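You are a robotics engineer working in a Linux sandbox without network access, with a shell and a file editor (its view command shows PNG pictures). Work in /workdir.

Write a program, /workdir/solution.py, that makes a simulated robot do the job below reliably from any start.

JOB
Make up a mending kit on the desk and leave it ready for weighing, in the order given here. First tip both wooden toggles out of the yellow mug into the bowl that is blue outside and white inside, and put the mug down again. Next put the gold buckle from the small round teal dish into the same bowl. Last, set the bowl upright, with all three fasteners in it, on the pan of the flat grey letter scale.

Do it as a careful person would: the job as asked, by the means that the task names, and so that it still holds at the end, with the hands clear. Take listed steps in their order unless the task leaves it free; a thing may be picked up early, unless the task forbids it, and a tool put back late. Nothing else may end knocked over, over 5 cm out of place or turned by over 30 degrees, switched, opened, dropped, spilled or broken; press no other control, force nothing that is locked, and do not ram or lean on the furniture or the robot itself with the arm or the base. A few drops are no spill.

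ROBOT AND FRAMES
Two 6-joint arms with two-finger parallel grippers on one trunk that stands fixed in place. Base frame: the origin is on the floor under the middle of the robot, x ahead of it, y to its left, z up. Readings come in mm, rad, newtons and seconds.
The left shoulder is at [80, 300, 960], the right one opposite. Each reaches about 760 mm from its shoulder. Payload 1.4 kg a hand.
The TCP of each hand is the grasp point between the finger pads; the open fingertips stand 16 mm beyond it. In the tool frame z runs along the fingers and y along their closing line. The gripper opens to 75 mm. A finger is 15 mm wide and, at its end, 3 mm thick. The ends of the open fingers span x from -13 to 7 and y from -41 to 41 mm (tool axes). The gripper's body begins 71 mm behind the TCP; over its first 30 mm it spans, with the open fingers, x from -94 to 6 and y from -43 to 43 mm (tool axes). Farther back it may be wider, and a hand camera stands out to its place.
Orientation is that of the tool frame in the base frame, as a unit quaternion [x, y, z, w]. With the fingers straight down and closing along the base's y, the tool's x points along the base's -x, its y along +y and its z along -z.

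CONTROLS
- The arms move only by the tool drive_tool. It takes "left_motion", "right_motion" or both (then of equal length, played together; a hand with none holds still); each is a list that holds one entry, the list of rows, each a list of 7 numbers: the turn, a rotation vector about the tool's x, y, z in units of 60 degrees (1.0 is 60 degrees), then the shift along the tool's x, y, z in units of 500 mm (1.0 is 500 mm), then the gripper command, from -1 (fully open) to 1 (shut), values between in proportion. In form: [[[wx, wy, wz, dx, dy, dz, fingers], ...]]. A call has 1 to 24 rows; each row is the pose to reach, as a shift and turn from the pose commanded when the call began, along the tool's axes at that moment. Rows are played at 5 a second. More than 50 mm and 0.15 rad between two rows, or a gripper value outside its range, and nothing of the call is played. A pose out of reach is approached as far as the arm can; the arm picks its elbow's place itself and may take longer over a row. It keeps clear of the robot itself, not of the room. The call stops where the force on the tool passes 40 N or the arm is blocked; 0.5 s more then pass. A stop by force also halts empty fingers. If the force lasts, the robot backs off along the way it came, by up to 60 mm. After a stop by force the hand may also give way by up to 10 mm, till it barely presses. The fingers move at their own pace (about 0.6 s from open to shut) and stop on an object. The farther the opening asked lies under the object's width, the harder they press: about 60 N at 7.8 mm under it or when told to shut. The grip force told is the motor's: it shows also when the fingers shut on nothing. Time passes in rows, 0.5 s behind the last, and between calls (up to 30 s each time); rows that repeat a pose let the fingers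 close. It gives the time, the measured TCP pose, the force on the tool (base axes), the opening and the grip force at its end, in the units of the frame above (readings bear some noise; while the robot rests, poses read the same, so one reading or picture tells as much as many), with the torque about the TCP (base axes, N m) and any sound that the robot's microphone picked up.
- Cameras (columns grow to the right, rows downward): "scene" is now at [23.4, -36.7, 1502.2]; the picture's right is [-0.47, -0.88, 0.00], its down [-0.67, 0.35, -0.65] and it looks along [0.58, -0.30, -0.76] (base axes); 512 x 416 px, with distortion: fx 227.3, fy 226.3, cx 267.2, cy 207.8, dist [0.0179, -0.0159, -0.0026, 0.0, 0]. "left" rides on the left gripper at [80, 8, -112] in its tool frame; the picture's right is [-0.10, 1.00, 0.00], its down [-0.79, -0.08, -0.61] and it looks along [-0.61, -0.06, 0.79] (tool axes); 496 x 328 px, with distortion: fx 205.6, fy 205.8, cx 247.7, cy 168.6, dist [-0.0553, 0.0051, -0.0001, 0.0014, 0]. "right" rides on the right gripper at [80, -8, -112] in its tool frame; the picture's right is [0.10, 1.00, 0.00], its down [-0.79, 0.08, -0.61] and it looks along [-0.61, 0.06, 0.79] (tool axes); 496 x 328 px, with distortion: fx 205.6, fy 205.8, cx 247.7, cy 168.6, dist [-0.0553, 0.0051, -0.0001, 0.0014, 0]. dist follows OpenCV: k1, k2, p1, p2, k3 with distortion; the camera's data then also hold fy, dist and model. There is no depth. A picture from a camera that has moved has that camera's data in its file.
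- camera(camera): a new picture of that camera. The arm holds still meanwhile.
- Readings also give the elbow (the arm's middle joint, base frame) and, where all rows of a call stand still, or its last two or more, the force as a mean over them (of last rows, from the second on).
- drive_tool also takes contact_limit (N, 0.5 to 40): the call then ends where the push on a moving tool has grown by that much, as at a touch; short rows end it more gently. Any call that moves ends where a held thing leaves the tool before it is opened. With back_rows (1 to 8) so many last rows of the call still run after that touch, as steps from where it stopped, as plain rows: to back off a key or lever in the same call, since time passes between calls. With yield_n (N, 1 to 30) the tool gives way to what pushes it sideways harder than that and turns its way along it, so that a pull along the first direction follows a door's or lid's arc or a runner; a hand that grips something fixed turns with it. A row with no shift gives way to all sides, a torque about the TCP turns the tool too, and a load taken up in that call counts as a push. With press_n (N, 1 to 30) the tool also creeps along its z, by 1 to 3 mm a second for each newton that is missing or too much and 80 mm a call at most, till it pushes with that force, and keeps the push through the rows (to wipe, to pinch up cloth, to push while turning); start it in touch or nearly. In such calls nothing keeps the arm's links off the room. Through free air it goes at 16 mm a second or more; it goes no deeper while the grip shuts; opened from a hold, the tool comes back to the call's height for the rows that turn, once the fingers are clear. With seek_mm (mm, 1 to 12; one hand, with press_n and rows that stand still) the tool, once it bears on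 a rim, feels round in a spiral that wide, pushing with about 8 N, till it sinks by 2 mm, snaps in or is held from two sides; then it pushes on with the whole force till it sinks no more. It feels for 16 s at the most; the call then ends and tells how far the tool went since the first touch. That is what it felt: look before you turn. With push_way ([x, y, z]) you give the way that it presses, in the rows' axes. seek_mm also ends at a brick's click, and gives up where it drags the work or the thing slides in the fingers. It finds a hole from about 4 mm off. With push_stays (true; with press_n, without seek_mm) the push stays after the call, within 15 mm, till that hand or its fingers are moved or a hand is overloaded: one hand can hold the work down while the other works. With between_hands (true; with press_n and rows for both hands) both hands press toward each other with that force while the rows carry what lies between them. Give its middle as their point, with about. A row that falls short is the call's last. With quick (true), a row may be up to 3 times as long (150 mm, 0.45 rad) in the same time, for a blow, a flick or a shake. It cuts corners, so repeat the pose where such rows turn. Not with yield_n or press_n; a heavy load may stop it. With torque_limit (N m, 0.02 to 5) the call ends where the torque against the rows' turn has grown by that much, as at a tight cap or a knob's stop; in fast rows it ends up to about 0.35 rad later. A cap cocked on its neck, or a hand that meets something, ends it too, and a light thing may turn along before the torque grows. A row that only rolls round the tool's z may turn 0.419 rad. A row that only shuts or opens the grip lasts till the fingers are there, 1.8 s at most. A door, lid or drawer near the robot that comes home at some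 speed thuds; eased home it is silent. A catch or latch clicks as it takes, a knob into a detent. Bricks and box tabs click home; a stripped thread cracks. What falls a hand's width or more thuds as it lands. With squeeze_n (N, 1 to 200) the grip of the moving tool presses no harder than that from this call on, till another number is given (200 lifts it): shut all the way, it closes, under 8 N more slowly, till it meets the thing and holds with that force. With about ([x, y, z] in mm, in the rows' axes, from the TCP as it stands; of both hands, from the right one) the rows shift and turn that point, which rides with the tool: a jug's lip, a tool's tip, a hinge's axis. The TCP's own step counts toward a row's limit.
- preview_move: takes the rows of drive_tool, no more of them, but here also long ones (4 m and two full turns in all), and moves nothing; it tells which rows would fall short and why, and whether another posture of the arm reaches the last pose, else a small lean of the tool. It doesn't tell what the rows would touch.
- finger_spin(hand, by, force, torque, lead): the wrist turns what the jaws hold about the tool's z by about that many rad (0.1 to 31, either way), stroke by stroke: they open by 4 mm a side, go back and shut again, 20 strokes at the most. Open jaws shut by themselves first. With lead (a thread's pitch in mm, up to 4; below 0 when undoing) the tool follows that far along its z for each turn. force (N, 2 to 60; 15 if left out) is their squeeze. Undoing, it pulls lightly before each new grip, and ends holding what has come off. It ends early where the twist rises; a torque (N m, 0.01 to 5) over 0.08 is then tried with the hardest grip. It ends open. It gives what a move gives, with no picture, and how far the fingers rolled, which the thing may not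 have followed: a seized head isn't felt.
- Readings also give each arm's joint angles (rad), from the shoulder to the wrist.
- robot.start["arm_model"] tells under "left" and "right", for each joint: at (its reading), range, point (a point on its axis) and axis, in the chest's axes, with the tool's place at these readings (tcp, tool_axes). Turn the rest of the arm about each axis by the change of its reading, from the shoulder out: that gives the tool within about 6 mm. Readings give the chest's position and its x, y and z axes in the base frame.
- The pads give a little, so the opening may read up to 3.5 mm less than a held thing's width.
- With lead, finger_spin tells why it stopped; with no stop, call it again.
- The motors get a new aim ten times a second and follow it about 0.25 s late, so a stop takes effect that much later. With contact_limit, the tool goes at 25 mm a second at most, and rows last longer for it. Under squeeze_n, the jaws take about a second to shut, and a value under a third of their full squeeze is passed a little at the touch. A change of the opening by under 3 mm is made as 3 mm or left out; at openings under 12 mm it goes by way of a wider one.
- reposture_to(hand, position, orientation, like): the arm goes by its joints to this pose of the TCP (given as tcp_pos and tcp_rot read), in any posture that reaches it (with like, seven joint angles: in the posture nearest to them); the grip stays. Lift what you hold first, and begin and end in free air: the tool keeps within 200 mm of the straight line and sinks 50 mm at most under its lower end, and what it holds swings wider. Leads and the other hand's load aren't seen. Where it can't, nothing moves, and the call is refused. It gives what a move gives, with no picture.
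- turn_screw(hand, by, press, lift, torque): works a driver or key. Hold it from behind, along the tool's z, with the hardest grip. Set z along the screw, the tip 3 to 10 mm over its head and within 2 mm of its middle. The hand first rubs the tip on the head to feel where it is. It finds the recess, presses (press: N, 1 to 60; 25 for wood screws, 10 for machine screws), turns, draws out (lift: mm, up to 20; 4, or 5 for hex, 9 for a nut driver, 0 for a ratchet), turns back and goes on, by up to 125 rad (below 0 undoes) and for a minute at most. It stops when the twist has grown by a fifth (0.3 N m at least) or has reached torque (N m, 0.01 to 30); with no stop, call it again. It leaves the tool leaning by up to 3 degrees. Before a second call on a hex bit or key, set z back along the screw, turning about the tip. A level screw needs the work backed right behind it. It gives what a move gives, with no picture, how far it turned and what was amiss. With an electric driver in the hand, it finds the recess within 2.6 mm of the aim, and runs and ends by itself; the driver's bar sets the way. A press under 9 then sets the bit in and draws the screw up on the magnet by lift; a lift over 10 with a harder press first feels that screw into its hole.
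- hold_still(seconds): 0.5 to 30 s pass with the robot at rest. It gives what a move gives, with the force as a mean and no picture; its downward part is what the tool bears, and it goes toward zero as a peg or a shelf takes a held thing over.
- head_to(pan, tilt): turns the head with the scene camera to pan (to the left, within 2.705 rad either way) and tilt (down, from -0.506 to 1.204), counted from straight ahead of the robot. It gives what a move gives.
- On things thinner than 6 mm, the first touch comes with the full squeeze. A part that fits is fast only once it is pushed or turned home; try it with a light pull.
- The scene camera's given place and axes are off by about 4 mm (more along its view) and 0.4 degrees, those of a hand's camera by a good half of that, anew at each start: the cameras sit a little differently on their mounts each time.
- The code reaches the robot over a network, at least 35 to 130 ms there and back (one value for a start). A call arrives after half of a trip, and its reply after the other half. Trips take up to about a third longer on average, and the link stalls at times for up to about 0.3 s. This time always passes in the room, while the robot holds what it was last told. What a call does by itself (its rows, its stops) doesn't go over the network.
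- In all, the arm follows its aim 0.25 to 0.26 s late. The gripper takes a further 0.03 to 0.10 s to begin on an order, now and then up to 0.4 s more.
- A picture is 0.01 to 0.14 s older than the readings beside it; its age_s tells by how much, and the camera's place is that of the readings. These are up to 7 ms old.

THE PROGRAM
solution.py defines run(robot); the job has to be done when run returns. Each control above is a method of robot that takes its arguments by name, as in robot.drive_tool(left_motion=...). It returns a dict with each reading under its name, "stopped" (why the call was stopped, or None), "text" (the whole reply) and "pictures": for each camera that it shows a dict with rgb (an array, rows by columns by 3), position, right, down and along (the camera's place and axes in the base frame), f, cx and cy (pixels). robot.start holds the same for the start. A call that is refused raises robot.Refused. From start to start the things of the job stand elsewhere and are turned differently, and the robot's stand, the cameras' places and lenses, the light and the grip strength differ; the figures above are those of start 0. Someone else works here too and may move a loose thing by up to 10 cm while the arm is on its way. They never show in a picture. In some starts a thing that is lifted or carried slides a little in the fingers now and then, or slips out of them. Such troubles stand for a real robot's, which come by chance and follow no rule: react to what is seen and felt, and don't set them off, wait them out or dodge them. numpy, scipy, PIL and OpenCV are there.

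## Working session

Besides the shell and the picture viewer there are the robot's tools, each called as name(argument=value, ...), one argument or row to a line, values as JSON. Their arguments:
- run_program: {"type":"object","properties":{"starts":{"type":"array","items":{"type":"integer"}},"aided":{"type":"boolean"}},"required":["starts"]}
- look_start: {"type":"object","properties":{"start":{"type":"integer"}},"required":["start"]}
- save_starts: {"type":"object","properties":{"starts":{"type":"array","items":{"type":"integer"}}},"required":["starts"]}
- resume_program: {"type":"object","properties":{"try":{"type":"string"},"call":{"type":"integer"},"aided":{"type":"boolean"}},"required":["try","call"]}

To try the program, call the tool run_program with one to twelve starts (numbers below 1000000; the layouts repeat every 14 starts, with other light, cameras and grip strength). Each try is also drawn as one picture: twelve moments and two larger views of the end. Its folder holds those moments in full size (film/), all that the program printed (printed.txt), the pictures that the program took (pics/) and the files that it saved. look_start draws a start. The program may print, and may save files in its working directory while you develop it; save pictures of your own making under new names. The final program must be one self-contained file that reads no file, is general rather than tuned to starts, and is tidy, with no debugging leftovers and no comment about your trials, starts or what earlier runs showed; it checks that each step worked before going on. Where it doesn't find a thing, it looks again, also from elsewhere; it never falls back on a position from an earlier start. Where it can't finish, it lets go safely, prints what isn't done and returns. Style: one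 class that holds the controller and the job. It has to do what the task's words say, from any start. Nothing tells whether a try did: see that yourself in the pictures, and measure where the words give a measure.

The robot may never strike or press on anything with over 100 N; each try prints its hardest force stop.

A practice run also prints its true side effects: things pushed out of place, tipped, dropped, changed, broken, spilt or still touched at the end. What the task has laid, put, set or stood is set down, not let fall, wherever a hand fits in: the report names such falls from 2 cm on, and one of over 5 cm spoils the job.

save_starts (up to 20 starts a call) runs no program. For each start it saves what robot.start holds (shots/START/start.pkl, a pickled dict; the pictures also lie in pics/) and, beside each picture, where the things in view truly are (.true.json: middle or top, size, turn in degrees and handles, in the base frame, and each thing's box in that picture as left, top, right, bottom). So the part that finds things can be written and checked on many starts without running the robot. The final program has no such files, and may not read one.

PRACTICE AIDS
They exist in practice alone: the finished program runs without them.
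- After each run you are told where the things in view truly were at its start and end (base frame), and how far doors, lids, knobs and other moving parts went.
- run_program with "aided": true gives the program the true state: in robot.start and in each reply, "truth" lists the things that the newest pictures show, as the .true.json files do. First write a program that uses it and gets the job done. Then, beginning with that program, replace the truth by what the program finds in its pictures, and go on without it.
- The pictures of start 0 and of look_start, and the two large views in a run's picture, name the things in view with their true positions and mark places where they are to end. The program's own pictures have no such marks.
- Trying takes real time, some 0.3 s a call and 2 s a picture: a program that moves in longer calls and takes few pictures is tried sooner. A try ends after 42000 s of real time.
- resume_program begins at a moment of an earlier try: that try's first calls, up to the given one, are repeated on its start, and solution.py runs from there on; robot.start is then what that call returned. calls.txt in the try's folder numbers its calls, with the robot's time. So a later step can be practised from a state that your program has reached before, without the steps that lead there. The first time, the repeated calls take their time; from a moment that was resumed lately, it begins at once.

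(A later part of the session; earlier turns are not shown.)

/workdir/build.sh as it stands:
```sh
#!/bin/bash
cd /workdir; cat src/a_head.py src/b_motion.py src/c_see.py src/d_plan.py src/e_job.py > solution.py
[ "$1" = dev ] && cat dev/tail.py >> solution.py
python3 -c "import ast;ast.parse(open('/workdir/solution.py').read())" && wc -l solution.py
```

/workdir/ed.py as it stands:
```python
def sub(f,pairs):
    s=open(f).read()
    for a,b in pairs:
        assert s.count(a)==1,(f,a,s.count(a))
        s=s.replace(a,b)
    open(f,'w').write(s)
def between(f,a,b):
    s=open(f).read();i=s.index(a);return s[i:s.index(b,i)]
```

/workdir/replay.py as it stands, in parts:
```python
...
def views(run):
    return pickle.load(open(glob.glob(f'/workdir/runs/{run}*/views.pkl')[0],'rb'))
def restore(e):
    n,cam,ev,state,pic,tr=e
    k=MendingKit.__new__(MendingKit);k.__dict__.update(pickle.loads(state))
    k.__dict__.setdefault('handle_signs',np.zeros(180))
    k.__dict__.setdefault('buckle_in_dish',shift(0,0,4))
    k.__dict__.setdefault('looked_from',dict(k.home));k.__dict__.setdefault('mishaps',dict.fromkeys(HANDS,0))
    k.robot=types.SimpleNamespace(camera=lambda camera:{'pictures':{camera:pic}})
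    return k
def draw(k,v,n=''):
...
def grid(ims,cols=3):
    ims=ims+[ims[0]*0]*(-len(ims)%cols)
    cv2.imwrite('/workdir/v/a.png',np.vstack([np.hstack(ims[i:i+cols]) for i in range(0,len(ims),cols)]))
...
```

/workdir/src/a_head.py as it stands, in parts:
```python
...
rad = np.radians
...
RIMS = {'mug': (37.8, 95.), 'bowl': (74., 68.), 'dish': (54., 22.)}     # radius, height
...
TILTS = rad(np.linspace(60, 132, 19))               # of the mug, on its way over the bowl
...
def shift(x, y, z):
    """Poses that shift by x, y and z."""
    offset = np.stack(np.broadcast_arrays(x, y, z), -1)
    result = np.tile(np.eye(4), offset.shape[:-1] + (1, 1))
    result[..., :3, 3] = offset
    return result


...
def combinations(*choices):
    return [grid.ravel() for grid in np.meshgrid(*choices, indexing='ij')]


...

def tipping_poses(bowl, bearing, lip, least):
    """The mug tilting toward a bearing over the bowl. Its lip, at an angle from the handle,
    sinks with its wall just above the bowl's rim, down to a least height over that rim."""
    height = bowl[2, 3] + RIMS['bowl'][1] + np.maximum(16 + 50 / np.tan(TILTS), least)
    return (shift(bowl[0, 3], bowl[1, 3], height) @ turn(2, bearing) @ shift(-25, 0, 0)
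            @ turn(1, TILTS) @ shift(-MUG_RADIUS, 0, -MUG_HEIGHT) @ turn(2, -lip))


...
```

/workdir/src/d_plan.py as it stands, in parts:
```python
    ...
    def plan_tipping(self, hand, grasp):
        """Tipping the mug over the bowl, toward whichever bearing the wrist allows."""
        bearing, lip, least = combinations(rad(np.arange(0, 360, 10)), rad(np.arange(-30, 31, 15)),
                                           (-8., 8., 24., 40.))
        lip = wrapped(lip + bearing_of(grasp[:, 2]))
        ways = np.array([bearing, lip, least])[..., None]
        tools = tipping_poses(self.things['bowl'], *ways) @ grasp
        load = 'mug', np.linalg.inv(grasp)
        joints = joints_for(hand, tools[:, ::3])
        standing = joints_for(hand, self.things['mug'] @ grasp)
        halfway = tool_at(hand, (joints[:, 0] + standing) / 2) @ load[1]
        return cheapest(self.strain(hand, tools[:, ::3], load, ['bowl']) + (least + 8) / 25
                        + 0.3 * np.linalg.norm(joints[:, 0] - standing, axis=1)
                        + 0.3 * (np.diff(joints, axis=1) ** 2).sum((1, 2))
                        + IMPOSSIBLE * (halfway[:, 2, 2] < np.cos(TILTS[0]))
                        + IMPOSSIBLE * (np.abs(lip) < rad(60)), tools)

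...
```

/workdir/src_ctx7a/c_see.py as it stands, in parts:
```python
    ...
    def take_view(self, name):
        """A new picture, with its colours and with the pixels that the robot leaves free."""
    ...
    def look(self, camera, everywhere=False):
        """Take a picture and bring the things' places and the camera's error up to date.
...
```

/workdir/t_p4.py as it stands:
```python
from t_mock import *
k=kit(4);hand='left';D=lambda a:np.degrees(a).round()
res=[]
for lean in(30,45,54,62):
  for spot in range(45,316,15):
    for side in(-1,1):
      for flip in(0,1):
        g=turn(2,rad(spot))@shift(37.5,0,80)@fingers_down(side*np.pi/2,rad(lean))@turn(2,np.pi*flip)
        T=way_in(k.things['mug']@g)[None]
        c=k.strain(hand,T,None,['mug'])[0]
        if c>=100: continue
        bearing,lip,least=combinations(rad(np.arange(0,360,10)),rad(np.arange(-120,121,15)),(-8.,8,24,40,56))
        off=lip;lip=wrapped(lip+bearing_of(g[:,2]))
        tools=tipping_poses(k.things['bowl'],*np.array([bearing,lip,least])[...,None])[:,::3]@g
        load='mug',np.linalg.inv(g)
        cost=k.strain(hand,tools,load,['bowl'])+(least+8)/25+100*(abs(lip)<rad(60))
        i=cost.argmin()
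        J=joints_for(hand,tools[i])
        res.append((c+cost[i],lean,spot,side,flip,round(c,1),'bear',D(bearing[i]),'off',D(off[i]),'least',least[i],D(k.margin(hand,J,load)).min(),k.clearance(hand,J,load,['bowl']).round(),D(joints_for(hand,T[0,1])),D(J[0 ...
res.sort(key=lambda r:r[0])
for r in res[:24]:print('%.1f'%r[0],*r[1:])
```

```bash
cd /workdir && python3 - <<'E'
from ed import *
sub('src/a_head.py',[(between('src/a_head.py','def tipping_poses','    return (shift(bowl[0, 3]'),
'''def tipping_poses(bowl, bearing, lip, rise):
    """The mug tilting toward a bearing over the bowl. Its lip, at an angle from the handle, sinks
    with its wall just above the bowl's rim, and may rise toward the end to give the hand room."""
    height = (bowl[2, 3] + RIMS['bowl'][1] + np.maximum(16 + 50 / np.tan(TILTS), -8)
              + np.maximum(rise - 90 * (TILTS[-1] - TILTS), 0))
''')])
sub('src/d_plan.py',[("""        bearing, lip, least = combinations(rad(np.arange(0, 360, 10)), rad(np.arange(-30, 31, 15)),
                                           (-8., 8., 24., 40.))
""","""        bearing, lip, rise = combinations(rad(np.arange(0, 360, 10)), rad(np.arange(-30, 31, 15)),
                                          np.arange(0, 69, 17.))
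"""),("np.array([bearing, lip, least])","np.array([bearing, lip, rise])"),("(least + 8) / 25","rise / 25")])
E
sed -i 's/(-8.,8,24,40,56)/(0.,17,34,51,68)/' t_p4.py; python3 t_mock.py | grep -v mending
```

```text
0  [22,25] [28,24] mug:right [16,21,z109] {tip cost 1.7 lipz 60 way 88} [13,21,z108] [21,23] [22,20] [40,14] buckle:right (grasp -5 up 5 [55.] z77 lay [72. 72. 55. 38.]) [24,16,z75] [23,14,z110] [20,20] [33,21] [35,20] bowl:right [14,7,z36] [45,12] 86 450 1.6s
1  [22,18] [24,18] mug:right [11,21,z125] {tip cost 2.1 lipz 60 way 291} [12,20,z124] [17,16] [27,16] [26,14] buckle:right (grasp -20 up 4 [55.] z78 lay [72. 72. 55. 38.]) [21,16,z75] [23,12,z110] [19,16] [34,16] [25,12] bowl:right [12,7,z66] [43,13] 94 491 1.5s
2  [22,21] [25,21] mug:right [10,15,z101] {tip cost 2.8 lipz 60 way 112} [13,15,z101] [17,19] [22,19] [30,11] buckle:right (grasp 10 up 4 [45.] z64 lay [72. 72. 55. 38.]) [23,11,z60] [23,13,z110] [19,19] [34,19] [27,15] bowl:right [13,5,z36] [35,10] 95 474 1.8s
3  [21,27] [25,15] mug:right [15,3,z120] {tip cost 2.8 lipz 60 way 328} [20,1,z127] [16,11] [36,11] [40,7] buckle:left (grasp 5 up 4 [55.] z76 lay [72. 72. 55. 38.]) [24,8,z74] [23,17,z110] [26,9] [31,9] [25,20] bowl:right [13,5,z36] [35,12] 91 511 1.4s
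4  [22,6] [23,8] mug:left [13,12,z112] {tip cost 5.1 lipz 128 way 238} [17,15,z112] [26,19] [25,8] [40,8] buckle:left (grasp -20 up 5 [55.] z76 lay [72. 72. 55. 38.]) [20,10,z68] [19,9,z104] [19,19] [34,19] [26,17] bowl:left [17,13,z39] [26,11] 91 513 2.2s
5  [22,16] [26,16] mug:right [16,10,z109] {tip cost 2.0 lipz 60 way 92} [13,10,z106] [21,18] [23,18] [40,9] buckle:right (grasp 0 up 4 [55.] z77 lay [72. 72. 55. 38.]) [23,11,z76] [22,10,z110] [19,18] [34,18] [25,11] bowl:right [13,9,z36] [21,5] 87 467 1.5s
6  [50,7] [26,7] mug:left [16,9,z105] {tip cost 2.4 lipz 60 way 91} [12,9,z105] [20,10] [22,10] [40,11] buckle:left (grasp 5 up 4 [55.] z77 lay [72. 72. 55. 38.]) [24,12,z75] [23,14,z110] [18,10] [19,10] [25,22] bowl:right [12,5,z82] [24,6] 95 496 1.8s
7  [59,8] [32,8] mug:right [16,11,z110] {tip cost 2.6 lipz 60 way 118} [12,11,z100] [20,11] [22,11] [37,12] buckle:right (grasp 15 up 4 [55.] z77 lay [72. 72. 55. 38.]) [24,11,z72] [24,17,z108] [18,11] [29,11] [27,21] bowl:left [14,6,z36] [35,10] 101 499 1.5s
8  [22,19] [25,19] mug:right [9,14,z101] {tip cost 2.6 lipz 60 way 54} [13,14,z106] [17,16] [26,16] [39,6] buckle:right (grasp 5 up 4 [55.] z75 lay [72. 72. 55. 38.]) [24,7,z74] [23,12,z110] [19,16] [34,16] [25,13] bowl:right [13,8,z72] [20,4] 91 477 1.5s
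9  [21,7] [23,7] mug:right [16,12,z109] {tip cost 2.0 lipz 60 way 68} [12,11,z105] [17,12] [22,12] [40,10] buckle:right (grasp 5 up 4 [55.] z76 lay [72. 72. 55. 38.]) [24,11,z75] [21,14,z108] [18,12] [31,12] [28,13] bowl:left [13,5,z60] [35,9] 97 497 1.4s
10  [25,22] [27,6] mug:right [10,11,z120] {tip cost 2.3 lipz 60 way 308} [13,8,z125] [18,6] [21,13] [40,7] buckle:left (grasp -15 up 4 [55.] z78 lay [72. 72. 55. 38.]) [22,15,z74] [19,9,z103] [19,6] [20,6] [25,9] bowl:right [16,9,z44] [43,10] 92 540 1.9s
11  [22,20] [27,20] mug:right [16,22,z109] {tip cost 2.1 lipz 60 way 98} [13,22,z108] [20,20] [23,20] [40,14] buckle:right (grasp 0 up 4 [65.] z90 lay [72. 72. 55. 38.]) [20,15,z91] [23,12,z111] [20,20] [34,20] [27,14] bowl:right [13,7,z37] [35,11] 87 452 1.5s
12  [59,8] [32,8] mug:right [16,12,z109] {tip cost 3.3 lipz 77 way 52} [12,12,z110] [16,6] [23,6] [31,7] buckle:right (grasp 10 up 4 [55.] z75 lay [72. 72. 55. 38.]) [24,6,z73] [23,20,z110] [18,6] [30,6] [26,14] bowl:left [14,7,z37] [43,13] 101 499 1.8s
13  [45,13] [29,13] mug:left [15,14,z105] {tip cost 2.1 lipz 60 way 117} [12,14,z100] [17,9] [21,9] [34,12] buckle:left (grasp 0 up 4 [55.] z77 lay [72. 72. 55. 38.]) [23,14,z76] [22,11,z109] [20,9] [18,9] [29,17] bowl:right [16,13,z61] [43,9] 93 501 1.8s
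```

```bash
cd /workdir && ./build.sh dev
```

```text
1513 solution.py
```

run_program(
  starts=[158,142,143,145,146,147,148,149],
  aided=true,
)

```text
start 158: the program ran to its end; ended at 152 s after 97 calls; force stops 0; side effects: none; picture: runs/026_start158/film.png
truly, at the start (base frame, mm): mug middle [669.0, 262.0, 807.0], turned -89.0 degrees; cereal bowl middle [490.0, 250.0, 794.0], turned 135.0 degrees; belt buckle middle [268.0, 271.0, 766.0], turned -89.0 degrees; letter scale pan top [581.0, 488.0, 778.0], turned -89.0 degrees; trinket dish middle [268.0, 271.0, 771.0], turned -89.0 degrees; stitch selector middle [97.0, 483.0, 965.0], turned to 0.0 degrees (shut 0.0, open 70.0); handwheel middle [164.0, 559.0, 975.0], turned to -0.0 degrees (shut 0.0, open 360.0); letter scale tare button middle [479.0, 431.0, 779.0], slid to -0.0 (shut 0.0, open 2.0); winder spindle middle [92.0, 557.0, 1033.0], turned to 0.0 degrees (shut 0.0, open 360.0); sewing machine middle [-43.0, 554.0, 926.0], turned 1.0 degrees; letter scale middle [564.0, 488.0, 769.0], turned -89.0 degrees; stapler middle [399.0, 684.0, 776.0], turned -79.0 degrees; stapler arm middle [399.0, 683.0, 801.0], turned to -0.0 degrees (shut 0.0, open 9.0)
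truly, at the end (base frame, mm): mug middle [671.0, 262.0, 807.0], turned -90.0 degrees; cereal bowl middle [591.0, 489.0, 812.0], turned -160.0 degrees; wooden toggle middle [598.0, 466.0, 791.0], turned 17.0 degrees; wooden toggle middle [611.0, 495.0, 791.0], turned -90.0 degrees; belt buckle middle [612.0, 492.0, 799.0], turned 6.0 degrees; letter scale pan top [581.0, 488.0, 778.0], turned -89.0 degrees; letter scale middle [564.0, 488.0, 769.0], turned -89.0 degrees; letter scale tare button middle [479.0, 431.0, 779.0], slid to -0.0 (shut 0.0, open 2.0); stapler arm middle [399.0, 683.0, 801.0], turned to -0.0 degrees (shut 0.0, open 9.0); stapler middle [399.0, 684.0, 776.0], turned -79.0 degrees; battery charger middle [823.0, 499.0, 776.0], turned 1.0 degrees; trinket dish middle [270.0, 274.0, 771.0], turned -89.0 degrees; handwheel middle [164.0, 559.0, 975.0], turned to -0.0 degrees (shut 0.0, open 360.0); battery charger cord middle [795.0, 737.0, 772.0]; thread spool middle [427.0, 732.0, 1227.0], turned -9.0 degrees; flat battery middle [919.0, 466.0, 766.0], turned -85.0 degrees
truly, parts that move: stitch selector turns from 0 (shut) to 70 (open) degrees: 0 at the start, 0 to 0 on the way, 0 at the end; handwheel turns from 0 (shut) to 360 (open) degrees: -0 at the start, -0 to -0 on the way, -0 at the end; letter scale tare button slides from 0 (shut) to 2 (open) mm: -0 at the start, -0 to -0 on the way, -0 at the end; winder spindle turns from 0 (shut) to 360 (open) degrees: 0 at the start, 0 to 0 on the way, 0 at the end; stapler arm turns from 0 (shut) to 9 (open) degrees: -0 at the start, -0 to -0 on the way, -0 at the end; charger contact 1 slides from 0 (shut) to 4 (open) mm: -0 at the start, -0 to -0 on the way, -0 at the end; charger contact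 2 slides from 0 (shut) to 4 (open) mm: -0 at the start, -0 to -0 on the way, -0 at the end; charger contact 3 slides from 0 (shut) to 4 (open) mm: -0 at the start, -0 to -0 on the way, -0 at the end
The mending kit stands on the scale.

start 142: the program ran to its end; ended at 131 s after 87 calls; force stops 0; side effects: none; picture: runs/026_start142/film.png
truly, at the start (base frame, mm): mug middle [581.0, -204.0, 807.0], turned -140.0 degrees; cereal bowl middle [411.0, -40.0, 794.0], turned -62.0 degrees; belt buckle middle [338.0, 114.0, 766.0], turned -140.0 degrees; letter scale pan top [703.0, 5.0, 778.0], turned -140.0 degrees; thread spool middle [372.0, 338.0, 787.0], turned -97.0 degrees; sewing machine switch middle [406.0, 347.0, 795.0], turned to -0.0 degrees (shut 0.0, open 20.0); stitch selector middle [396.0, 380.0, 965.0], turned to 0.0 degrees (shut 0.0, open 70.0); empty bobbin middle [317.0, 396.0, 766.0], turned -140.0 degrees; trinket dish middle [338.0, 114.0, 771.0], turned -140.0 degrees; handwheel middle [498.0, 375.0, 975.0], turned to -0.0 degrees (shut 0.0, open 360.0); sewing machine middle [365.0, 534.0, 926.0], turned -50.0 degrees; letter scale tare button middle [595.0, 49.0, 779.0], slid to -0.0 (shut 0.0, open 2.0); stapler middle [743.0, 270.0, 776.0], turned -130.0 degrees; stapler arm middle [742.0, 268.0, 801.0], turned to -0.0 degrees (shut 0.0, open 9.0)
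truly, at the end (base frame, mm): mug middle [586.0, -200.0, 807.0], turned -138.0 degrees; cereal bowl middle [697.0, 5.0, 812.0], turned -102.0 degrees; wooden toggle middle [690.0, 15.0, 791.0], turned -12.0 degrees; belt buckle middle [711.0, 3.0, 799.0], turned 170.0 degrees; letter scale pan top [703.0, 5.0, 778.0], turned -140.0 degrees; thread spool middle [372.0, 338.0, 787.0], turned -97.0 degrees; sewing machine switch middle [406.0, 347.0, 795.0], turned to -0.0 degrees (shut 0.0, open 20.0); stitch selector middle [396.0, 380.0, 965.0], turned to 0.0 degrees (shut 0.0, open 70.0); empty bobbin middle [317.0, 396.0, 766.0], turned -140.0 degrees; letter scale tare button middle [595.0, 49.0, 779.0], slid to -0.0 (shut 0.0, open 2.0); letter scale middle [692.0, 18.0, 769.0], turned -140.0 degrees; trinket dish middle [338.0, 114.0, 771.0], turned -140.0 degrees; handwheel middle [498.0, 375.0, 975.0], turned to -0.0 degrees (shut 0.0, open 360.0); sewing machine middle [365.0, 534.0, 926.0], turned -50.0 degrees; charger contact 1 middle [864.0, -134.0, 790.0], slid to -0.0 (shut 0.0, open 4.0); charger contact 2 middle [878.0, -150.0, 790.0], slid to -0.0 (shut 0.0, open 4.0)
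truly, parts that move: sewing machine switch turns from 0 (shut) to 20 (open) degrees: -0 at the start, -0 to -0 on the way, -0 at the end; stitch selector turns from 0 (shut) to 70 (open) degrees: 0 at the start, 0 to 0 on the way, 0 at the end; handwheel turns from 0 (shut) to 360 (open) degrees: -0 at the start, -0 to -0 on the way, -0 at the end; letter scale tare button slides from 0 (shut) to 2 (open) mm: -0 at the start, -0 to -0 on the way, -0 at the end; stapler arm turns from 0 (shut) to 9 (open) degrees: -0 at the start, -0 to -0 on the way, -0 at the end; charger contact 1 slides from 0 (shut) to 4 (open) mm: -0 at the start, -0 to -0 on the way, -0 at the end; charger contact 2 slides from 0 (shut) to 4 (open) mm: -0 at the start, -0 to -0 on the way, -0 at the end; sewing speed dial turns from 0 (shut) to 70 (open) degrees: 0 at the start, 0 to 0 on the way, 0 at the end
The mending kit stands on the scale.

start 143: the program ran to its end; ended at 153 s after 92 calls; force stops 0; side effects: none; picture: runs/026_start143/film.png
truly, at the start (base frame, mm): mug middle [542.0, -210.0, 807.0], turned -177.0 degrees; cereal bowl middle [505.0, -16.0, 794.0], turned 137.0 degrees; belt buckle middle [536.0, 190.0, 766.0], turned -177.0 degrees; letter scale pan top [765.0, -115.0, 778.0], turned -177.0 degrees; trinket dish middle [536.0, 190.0, 771.0], turned -177.0 degrees; thread spool middle [697.0, 350.0, 787.0], turned -134.0 degrees; sewing machine switch middle [730.0, 337.0, 795.0], turned to -0.0 degrees (shut 0.0, open 20.0); sewing speed dial middle [741.0, 369.0, 875.0], turned to 0.0 degrees (shut 0.0, open 70.0); stitch selector middle [741.0, 369.0, 965.0], turned to 0.0 degrees (shut 0.0, open 70.0); ink pad middle [582.0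, -589.0, 766.0], turned -87.0 degrees; rubber stamp middle [662.0, -584.0, 794.0], turned -87.0 degrees; flat battery middle [754.0, -453.0, 766.0], turned -173.0 degrees; battery charger middle [784.0, -357.0, 776.0], turned -87.0 degrees; flat battery middle [756.0, -481.0, 766.0], turned 178.0 degrees; charger contact 1 middle [811.0, -322.0, 790.0], slid to -0.0 (shut 0.0, open 4.0); charger contact 2 middle [813.0, -344.0, 790.0], slid to -0.0 (shut 0.0, open 4.0)
truly, at the end (base frame, mm): mug middle [546.0, -212.0, 807.0], turned -173.0 degrees; cereal bowl middle [757.0, -123.0, 812.0], turned 97.0 degrees; wooden toggle middle [750.0, -118.0, 791.0], turned 25.0 degrees; wooden toggle middle [746.0, -102.0, 791.0], turned 21.0 degrees; belt buckle middle [763.0, -136.0, 788.0], turned 116.0 degrees; letter scale pan top [765.0, -115.0, 778.0], turned -177.0 degrees; letter scale middle [764.0, -97.0, 769.0], turned -177.0 degrees; trinket dish middle [536.0, 190.0, 771.0], turned -177.0 degrees; letter scale tare button middle [704.0, -15.0, 779.0], slid to -0.0 (shut 0.0, open 2.0); charger contact 1 middle [811.0, -322.0, 790.0], slid to -0.0 (shut 0.0, open 4.0); charger contact 2 middle [813.0, -344.0, 790.0], slid to -0.0 (shut 0.0, open 4.0); battery charger middle [784.0, -357.0, 776.0], turned -87.0 degrees; charger contact 3 middle [814.0, -366.0, 790.0], slid to -0.0 (shut 0.0, open 4.0); charger contact 4 middle [815.0, -388.0, 790.0], slid to -0.0 (shut 0.0, open 4.0); thread spool middle [697.0, 350.0, 787.0], turned -134.0 degrees; sewing machine switch middle [730.0, 337.0, 795.0], turned to -0.0 degrees (shut 0.0, open 20.0)
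truly, parts that move: sewing machine switch turns from 0 (shut) to 20 (open) degrees: -0 at the start, -0 to -0 on the way, -0 at the end; sewing speed dial turns from 0 (shut) to 70 (open) degrees: 0 at the start, 0 to 0 on the way, 0 at the end; stitch selector turns from 0 (shut) to 70 (open) degrees: 0 at the start, 0 to 0 on the way, 0 at the end; charger contact 1 slides from 0 (shut) to 4 (open) mm: -0 at the start, -0 to -0 on the way, -0 at the end; charger contact 2 slides from 0 (shut) to 4 (open) mm: -0 at the start, -0 to -0 on the way, -0 at the end; handwheel turns from 0 (shut) to 360 (open) degrees: -0 at the start, -0 to -0 on the way, -0 at the end; charger contact 4 slides from 0 (shut) to 4 (open) mm: -0 at the start, -0 to -0 on the way, -0 at the end; letter scale tare button slides from 0 (shut) to 2 (open) mm: -0 at the start, -0 to -0 on the way, -0 at the end
The mending kit stands on the scale.

start 145: the program ran to its end; ended at 155 s after 101 calls; force stops 0; side effects: none; picture: runs/026_start145/film.png
truly, at the start (base frame, mm): mug middle [622.0, -290.0, 807.0], turned -140.0 degrees; cereal bowl middle [472.0, -142.0, 794.0], turned -95.0 degrees; belt buckle middle [379.0, 28.0, 766.0], turned -140.0 degrees; letter scale pan top [744.0, -81.0, 778.0], turned -140.0 degrees; empty bobbin middle [357.0, 310.0, 766.0], turned -140.0 degrees; thread spool middle [412.0, 252.0, 787.0], turned -97.0 degrees; stitch selector middle [436.0, 294.0, 965.0], turned to 0.0 degrees (shut 0.0, open 70.0); sewing machine switch middle [446.0, 261.0, 795.0], turned to -0.0 degrees (shut 0.0, open 20.0); sewing machine middle [405.0, 448.0, 926.0], turned -50.0 degrees; handwheel middle [538.0, 289.0, 975.0], turned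 to -0.0 degrees (shut 0.0, open 360.0); trinket dish middle [379.0, 28.0, 771.0], turned -140.0 degrees; winder spindle middle [491.0, 344.0, 1033.0], turned to 0.0 degrees (shut 0.0, open 360.0); letter scale tare button middle [635.0, -37.0, 779.0], slid to -0.0 (shut 0.0, open 2.0); letter scale middle [732.0, -67.0, 769.0], turned -140.0 degrees; sewing machine cord middle [694.0, 408.0, 775.0]
truly, at the end (base frame, mm): mug middle [627.0, -289.0, 807.0], turned -138.0 degrees; cereal bowl middle [745.0, -73.0, 812.0], turned -54.0 degrees; wooden toggle middle [770.0, -80.0, 794.0], turned -103.0 degrees; belt buckle middle [747.0, -61.0, 788.0], turned -129.0 degrees; letter scale pan top [744.0, -81.0, 778.0], turned -140.0 degrees; empty bobbin middle [357.0, 310.0, 766.0], turned -140.0 degrees; thread spool middle [412.0, 252.0, 787.0], turned -97.0 degrees; letter scale tare button middle [635.0, -37.0, 779.0], slid to -0.0 (shut 0.0, open 2.0); stitch selector middle [436.0, 294.0, 965.0], turned to 0.0 degrees (shut 0.0, open 70.0); letter scale middle [732.0, -67.0, 769.0], turned -140.0 degrees; sewing machine switch middle [446.0, 261.0, 795.0], turned to -0.0 degrees (shut 0.0, open 20.0); sewing machine middle [405.0, 448.0, 926.0], turned -50.0 degrees; handwheel middle [538.0, 289.0, 975.0], turned to -0.0 degrees (shut 0.0, open 360.0); winder spindle middle [491.0, 344.0, 1033.0], turned to 0.0 degrees (shut 0.0, open 360.0); trinket dish middle [382.0, 25.0, 771.0], turned -140.0 degrees; charger contact 1 middle [905.0, -219.0, 790.0], slid to -0.0 (shut 0.0, open 4.0)
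truly, parts that move: stitch selector turns from 0 (shut) to 70 (open) degrees: 0 at the start, 0 to 0 on the way, 0 at the end; sewing machine switch turns from 0 (shut) to 20 (open) degrees: -0 at the start, -0 to -0 on the way, -0 at the end; handwheel turns from 0 (shut) to 360 (open) degrees: -0 at the start, -0 to -0 on the way, -0 at the end; winder spindle turns from 0 (shut) to 360 (open) degrees: 0 at the start, 0 to 0 on the way, 0 at the end; letter scale tare button slides from 0 (shut) to 2 (open) mm: -0 at the start, -0 to -0 on the way, -0 at the end; charger contact 1 slides from 0 (shut) to 4 (open) mm: -0 at the start, -0 to -0 on the way, -0 at the end; sewing speed dial turns from 0 (shut) to 70 (open) degrees: 0 at the start, 0 to 0 on the way, 0 at the end; presser bar slides from 0 (shut) to 16 (open) mm: 0 at the start, 0 to 0 on the way, 0 at the end
Trouble: the bowl is lost from sight
The mending kit stands on the scale.

start 146: the program ran to its end; ended at 143 s after 93 calls; force stops 0; side effects: none; picture: runs/026_start146/film.png
truly, at the start (base frame, mm): mug middle [507.0, -137.0, 807.0], turned 179.0 degrees; cereal bowl middle [488.0, 23.0, 794.0], turned -25.0 degrees; belt buckle middle [533.0, 262.0, 766.0], turned 179.0 degrees; letter scale pan top [736.0, -60.0, 778.0], turned 179.0 degrees; trinket dish middle [533.0, 262.0, 771.0], turned 179.0 degrees; ink pad middle [516.0, -518.0, 766.0], turned -91.0 degrees; rubber stamp middle [596.0, -519.0, 794.0], turned -91.0 degrees; flat battery middle [699.0, -397.0, 766.0], turned -178.0 degrees; thread spool middle [706.0, 408.0, 787.0], turned -139.0 degrees; flat battery middle [698.0, -425.0, 766.0], turned 174.0 degrees; battery charger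 middle [736.0, -302.0, 776.0], turned -91.0 degrees; sewing machine switch middle [738.0, 393.0, 795.0], turned to -0.0 degrees (shut 0.0, open 20.0); sewing speed dial middle [752.0, 424.0, 875.0], turned to 0.0 degrees (shut 0.0, open 70.0); charger contact 3 middle [765.0, -314.0, 790.0], slid to -0.0 (shut 0.0, open 4.0); charger contact 2 middle [766.0, -292.0, 790.0], slid to -0.0 (shut 0.0, open 4.0); charger contact 4 middle [765.0, -336.0, 790.0], slid to -0.0 (shut 0.0, open 4.0)
truly, at the end (base frame, mm): mug middle [501.0, -139.0, 807.0], turned -179.0 degrees; cereal bowl middle [731.0, -53.0, 812.0], turned -14.0 degrees; wooden toggle middle [714.0, -40.0, 791.0], turned -146.0 degrees; wooden toggle middle [721.0, -55.0, 791.0], turned 26.0 degrees; belt buckle middle [743.0, -55.0, 794.0], turned 158.0 degrees; letter scale pan top [736.0, -60.0, 778.0], turned 179.0 degrees; trinket dish middle [533.0, 262.0, 771.0], turned 179.0 degrees; letter scale middle [737.0, -42.0, 769.0], turned 179.0 degrees; letter scale tare button middle [684.0, 45.0, 779.0], slid to -0.0 (shut 0.0, open 2.0); charger contact 1 middle [766.0, -270.0, 790.0], slid to -0.0 (shut 0.0, open 4.0); charger contact 2 middle [766.0, -292.0, 790.0], slid to -0.0 (shut 0.0, open 4.0); battery charger middle [736.0, -302.0, 776.0], turned -91.0 degrees; charger contact 3 middle [765.0, -314.0, 790.0], slid to -0.0 (shut 0.0, open 4.0); charger contact 4 middle [765.0, -336.0, 790.0], slid to -0.0 (shut 0.0, open 4.0); thread spool middle [706.0, 408.0, 787.0], turned -139.0 degrees; stapler middle [940.0, 113.0, 776.0], turned -171.0 degrees
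truly, parts that move: sewing machine switch turns from 0 (shut) to 20 (open) degrees: -0 at the start, -0 to -0 on the way, -0 at the end; sewing speed dial turns from 0 (shut) to 70 (open) degrees: 0 at the start, 0 to 0 on the way, 0 at the end; charger contact 3 slides from 0 (shut) to 4 (open) mm: -0 at the start, -0 to -0 on the way, -0 at the end; charger contact 2 slides from 0 (shut) to 4 (open) mm: -0 at the start, -0 to -0 on the way, -0 at the end; charger contact 4 slides from 0 (shut) to 4 (open) mm: -0 at the start, -0 to -0 on the way, -0 at the end; letter scale tare button slides from 0 (shut) to 2 (open) mm: -0 at the start, -0 to -0 on the way, -0 at the end; charger contact 1 slides from 0 (shut) to 4 (open) mm: -0 at the start, -0 to -0 on the way, -0 at the end; handwheel turns from 0 (shut) to 360 (open) degrees: -0 at the start, -0 to -0 on the way, -0 at the end
The mending kit stands on the scale.

start 147: the program ran to its end; ended at 134 s after 89 calls; force stops 0; side effects: none; picture: runs/026_start147/film.png
truly, at the start (base frame, mm): mug middle [656.0, -133.0, 807.0], turned -129.0 degrees; cereal bowl middle [461.0, 7.0, 794.0], turned -136.0 degrees; belt buckle middle [355.0, 131.0, 766.0], turned -129.0 degrees; letter scale pan top [735.0, 96.0, 778.0], turned -129.0 degrees; sewing speed dial middle [360.0, 403.0, 875.0], turned to 0.0 degrees (shut 0.0, open 70.0); sewing machine switch middle [376.0, 372.0, 795.0], turned to -0.0 degrees (shut 0.0, open 20.0); thread spool middle [345.0, 357.0, 787.0], turned -86.0 degrees; stitch selector middle [360.0, 403.0, 965.0], turned to 0.0 degrees (shut 0.0, open 70.0); handwheel middle [460.0, 418.0, 975.0], turned to -0.0 degrees (shut 0.0, open 360.0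); empty bobbin middle [279.0, 403.0, 766.0], turned -129.0 degrees; trinket dish middle [355.0, 131.0, 771.0], turned -129.0 degrees; sewing machine middle [299.0, 548.0, 926.0], turned -39.0 degrees; letter scale tare button middle [619.0, 118.0, 779.0], slid to -0.0 (shut 0.0, open 2.0); stapler middle [721.0, 363.0, 776.0], turned -119.0 degrees; stapler arm middle [720.0, 362.0, 801.0], turned to -0.0 degrees (shut 0.0, open 9.0); bobbin cover middle [149.0, 576.0, 830.0], slid to 0.0 (shut 0.0, open 28.0)
truly, at the end (base frame, mm): mug middle [660.0, -130.0, 807.0], turned -126.0 degrees; cereal bowl middle [735.0, 95.0, 812.0], turned -86.0 degrees; wooden toggle middle [743.0, 75.0, 791.0], turned 29.0 degrees; letter scale pan top [735.0, 96.0, 778.0], turned -129.0 degrees; letter scale tare button middle [619.0, 118.0, 779.0], slid to -0.0 (shut 0.0, open 2.0); letter scale middle [721.0, 107.0, 769.0], turned -129.0 degrees; stapler arm middle [720.0, 362.0, 801.0], turned to -0.0 degrees (shut 0.0, open 9.0); stapler middle [721.0, 363.0, 776.0], turned -119.0 degrees; trinket dish middle [356.0, 131.0, 771.0], turned -129.0 degrees; handwheel middle [460.0, 418.0, 975.0], turned to -0.0 degrees (shut 0.0, open 360.0); battery charger middle [927.0, -52.0, 776.0], turned -39.0 degrees; stitch selector middle [360.0, 403.0, 965.0], turned to 0.0 degrees (shut 0.0, open 70.0); thread spool middle [345.0, 357.0, 787.0], turned -86.0 degrees; thread spool middle [774.0, 382.0, 1227.0], turned -49.0 degrees; winder spindle middle [404.0, 463.0, 1033.0], turned to 0.0 degrees (shut 0.0, open 360.0); battery charger cord middle [1058.0, 149.0, 772.0]
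truly, parts that move: sewing speed dial turns from 0 (shut) to 70 (open) degrees: 0 at the start, 0 to 0 on the way, 0 at the end; sewing machine switch turns from 0 (shut) to 20 (open) degrees: -0 at the start, -0 to -0 on the way, -0 at the end; stitch selector turns from 0 (shut) to 70 (open) degrees: 0 at the start, 0 to 0 on the way, 0 at the end; handwheel turns from 0 (shut) to 360 (open) degrees: -0 at the start, -0 to -0 on the way, -0 at the end; letter scale tare button slides from 0 (shut) to 2 (open) mm: -0 at the start, -0 to -0 on the way, -0 at the end; stapler arm turns from 0 (shut) to 9 (open) degrees: -0 at the start, -0 to -0 on the way, -0 at the end; bobbin cover slides from 0 (shut) to 28 (open) mm: 0 at the start, 0 to 0 on the way, 0 at the end; charger contact 1 slides from 0 (shut) to 4 (open) mm: -0 at the start, -0 to -0 on the way, -0 at the end
The mending kit stands on the scale.

start 148: the simulator could not run this start; take another

start 149: the program ran to its end; ended at 155 s after 99 calls; force stops 0; side effects: none; picture: runs/026_start149/film.png
truly, at the start (base frame, mm): mug middle [646.0, -177.0, 807.0], turned -128.0 degrees; cereal bowl middle [514.0, -92.0, 794.0], turned 26.0 degrees; belt buckle middle [343.0, 85.0, 766.0], turned -128.0 degrees; letter scale pan top [722.0, 53.0, 778.0], turned -128.0 degrees; handwheel middle [445.0, 373.0, 975.0], turned to -0.0 degrees (shut 0.0, open 360.0); sewing machine switch middle [361.0, 327.0, 795.0], turned to -0.0 degrees (shut 0.0, open 20.0); sewing speed dial middle [344.0, 357.0, 875.0], turned to 0.0 degrees (shut 0.0, open 70.0); thread spool middle [330.0, 311.0, 787.0], turned -85.0 degrees; stapler arm middle [706.0, 319.0,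 801.0], turned to -0.0 degrees (shut 0.0, open 9.0); stapler middle [706.0, 320.0, 776.0], turned -118.0 degrees; sewing machine cord middle [573.0, 521.0, 775.0]; empty bobbin middle [264.0, 357.0, 766.0], turned -128.0 degrees; letter scale tare button middle [607.0, 74.0, 779.0], slid to -0.0 (shut 0.0, open 2.0); sewing machine middle [282.0, 501.0, 926.0], turned -38.0 degrees; trinket dish middle [343.0, 85.0, 771.0], turned -128.0 degrees; letter scale middle [708.0, 64.0, 769.0], turned -128.0 degrees
truly, at the end (base frame, mm): mug middle [651.0, -177.0, 807.0], turned -125.0 degrees; cereal bowl middle [723.0, 55.0, 812.0], turned 75.0 degrees; wooden toggle middle [729.0, 53.0, 791.0], turned 173.0 degrees; belt buckle middle [730.0, 73.0, 797.0], turned -111.0 degrees; letter scale pan top [722.0, 53.0, 778.0], turned -128.0 degrees; letter scale tare button middle [607.0, 74.0, 779.0], slid to -0.0 (shut 0.0, open 2.0); letter scale middle [708.0, 64.0, 769.0], turned -128.0 degrees; stapler arm middle [706.0, 319.0, 801.0], turned to -0.0 degrees (shut 0.0, open 9.0); stapler middle [706.0, 320.0, 776.0], turned -118.0 degrees; trinket dish middle [346.0, 83.0, 771.0], turned -128.0 degrees; battery charger middle [916.0, -93.0, 776.0], turned -38.0 degrees; thread spool middle [330.0, 311.0, 787.0], turned -85.0 degrees; stitch selector middle [344.0, 357.0, 965.0], turned to 0.0 degrees (shut 0.0, open 70.0); thread spool middle [759.0, 339.0, 1227.0], turned -49.0 degrees; winder spindle middle [388.0, 418.0, 1033.0], turned to 0.0 degrees (shut 0.0, open 360.0); battery charger cord middle [1045.0, 109.0, 772.0]
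truly, parts that move: handwheel turns from 0 (shut) to 360 (open) degrees: -0 at the start, -0 to -0 on the way, -0 at the end; sewing machine switch turns from 0 (shut) to 20 (open) degrees: -0 at the start, -0 to -0 on the way, -0 at the end; sewing speed dial turns from 0 (shut) to 70 (open) degrees: 0 at the start, 0 to 0 on the way, 0 at the end; stapler arm turns from 0 (shut) to 9 (open) degrees: -0 at the start, -0 to -0 on the way, -0 at the end; letter scale tare button slides from 0 (shut) to 2 (open) mm: -0 at the start, -0 to -0 on the way, -0 at the end; stitch selector turns from 0 (shut) to 70 (open) degrees: 0 at the start, 0 to 0 on the way, 0 at the end; charger contact 1 slides from 0 (shut) to 4 (open) mm: -0 at the start, -0 to -0 on the way, -0 at the end; winder spindle turns from 0 (shut) to 360 (open) degrees: 0 at the start, 0 to 0 on the way, 0 at the end
The mending kit stands on the scale.
```

```bash
cd /workdir && cat > odd.sh <<'E'
#!/bin/bash
# only the unusual lines of dev logs
for d in runs/$1*; do [ -f $d/log.txt ] || continue; echo "== $d $(grep END $d/log.txt)"; awk '/^PICK/{first=1} /INHAND/{if(first){first=0;next}} /INHAND|MOVED|STOP|LET GO|SOUND|buckle False/{print} /GAUGE.*\[0\.[0-5][0-9]*\]/{print} /contents/{c=c" "$2$3} END{print "  contents" c}' $d/log.txt | cut -c1-150; done
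E
chmod +x odd.sh; ./odd.sh 026; grep -n -B8 -A6 "LET GO" runs/026_start145/log.txt | cut -c1-170
```

```text
== runs/026_start142 END t 131.1 calls 87
  contents (574,0) (407,457)
== runs/026_start143 END t 152.7 calls 92
  INHAND #28 mug tilt-off -10 loc [-22.   5.  40.] w 13.4
  INHAND #30 mug tilt-off 10 loc [-22.  -1.  44.] w 13.4
  INHAND #32 mug tilt-off 2 loc [-22.  -1.  43.] w 13.4
  MOVED #78 bowl [-4. -5.  1.] tcp-to-it 64
  MOVED #78 buckle [ 1. -6. -6.] tcp-to-it 68
  contents (507,0) (538,475)
== runs/026_start145 END t 155.2 calls 101
  MOVED #3 bowl [ 75. -50.   0.] tcp-to-it 138
  INHAND #29 mug tilt-off 1 loc [-17.  -4.  50.] w 13.7
  MOVED #50 buckle [-4.  5.  0.] tcp-to-it 18
LET GO 66
#92 GAUGE [ 0.  0. -0.] [-0.  0.  0.] tcp at [-29.  64.  54.] [0.32] tilt 0 true 3
  contents (573,0) (572,362)
== runs/026_start146 END t 143.1 calls 93
  MOVED #3 bowl [67. -5.  0.] tcp-to-it 197
  INHAND #29 mug tilt-off 2 loc [-15.   1.  44.] w 13.4
  INHAND #32 mug tilt-off -3 loc [-12.  -1.  42.] w 13.4
  contents (576,0) (533,341)
== runs/026_start147 END t 133.5 calls 89
#77 GAUGE [0. 0. 0.] [ 0. -0. -0.] tcp at [20. 67. 52.] [0.0] tilt 1 true 4
  contents (613,4) (615,309)
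== runs/026_start149 END t 155.1 calls 99
#86 GAUGE [-0.  0.  0.] [0. 0. 0.] tcp at [29. 64. 52.] [0.16] tilt 1 true 1
  contents (626,0) (565,390)
== runs/026_start158 END t 151.8 calls 97
  SOUND 36 heard: thud, thud
  contents (555,0) (293,676)
44-#58 fingers right 37 -> 37.1 err [-1.8  0.5  0.5] -> [-1.9  0.8  0.5] F [-0.2, 0.5, -0.1]
45-#61 look right: bowl[-5. -2.]
46-  contents (572, 362) (2, np.True_)
47-PICK bowl t 102.2
48-#63 look right: bowl[-5. -2.]
49-#64 settle right [-0.8 -0.6 -1.3] -> [-0.8 -0.6 -1.3] in 0 tcp [ 470. -143.  855.]
50-#65 look scene: dish[-9.  1.] mug[-4.  1.]+6deg scale[-4.  0.] (scale 0.95) (mugness 0.57)
51-#66 look right:
52:LET GO 66
53-#67 fingers right 75 -> 75.0 err [-0.8 -0.6 -1.3] -> [-0.8 -0.6 -1.3] F [4.2, 0.7, -1.2]
54-#68 fingers right 75 -> 75.0 err [-0.8 -0.6 -1.3] -> [-0.8 -0.6 -1.3] F [4.0, 1.5, -1.4]
55-#73 look scene: bowl[-5. -1.] dish[-9.  1.] mug[-5. -0.]+6deg scale[-5.  0.] (scale 0.96) (mugness 0.53)
56-#76 look right: bowl[-5. -1.]
57-#77 look scene: bowl[-6. -2.] dish[-9.  1.] scale[-5.  0.] (scale 0.92)
58-PICK bowl t 124.0
```

```bash
cd /workdir && cat t_g2.py | head -30; python3 - <<'E'
from replay import *
ims=[]
for run,ns in(('026_start145',(65,66,92)),('026_start147',(77,)),('026_start149',(86,)),('025_start133',(83,))):
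    for e in views(run):
        if e[0] in ns:
            k=restore(e)
            if e[2]=='gauge': v=k.take_view(e[1]);v['free']=v['open']
            else: v=k.look(e[1],e[2])
            print(run,e[0],v.get('fit'));ims.append(draw(k,v,f'{run} {e[0]}'))
grid(ims)
E
```

```text
from t_seq import *
for d in sorted(glob.glob('runs/01[029]*/views.pkl')+glob.glob('runs/02[13-9]*/views.pkl')):
    run=d.split('/')[1];o=run
    for e in views(run):
        k=restore(e)
        if e[1]=='scene' or not k.held[e[1]] or k.held[e[1]][0]=='buckle':continue
        n=k.held[e[1]][0];v=k.take_view(e[1]);k.take_view=lambda n:v;a=k.grasp(e[1]);k.gauge(e[1]);p=k.held_pose(e[1])
        t=[t for t in e[5] if t['name']==N[n]][0];ok=np.abs(a-k.grasp(e[1])).max()>1e-6
        o+=' | %s %s %s %+.0f'%(n[0],'ok' if ok else '--',v['fit'],np.degrees(np.arccos(p[2,2]))-t['tilt'])
    print(o)
026_start145 65 [1.]
026_start145 66 [0.35]
026_start145 92 None
026_start147 77 None
026_start149 86 None
025_start133 83 None
```

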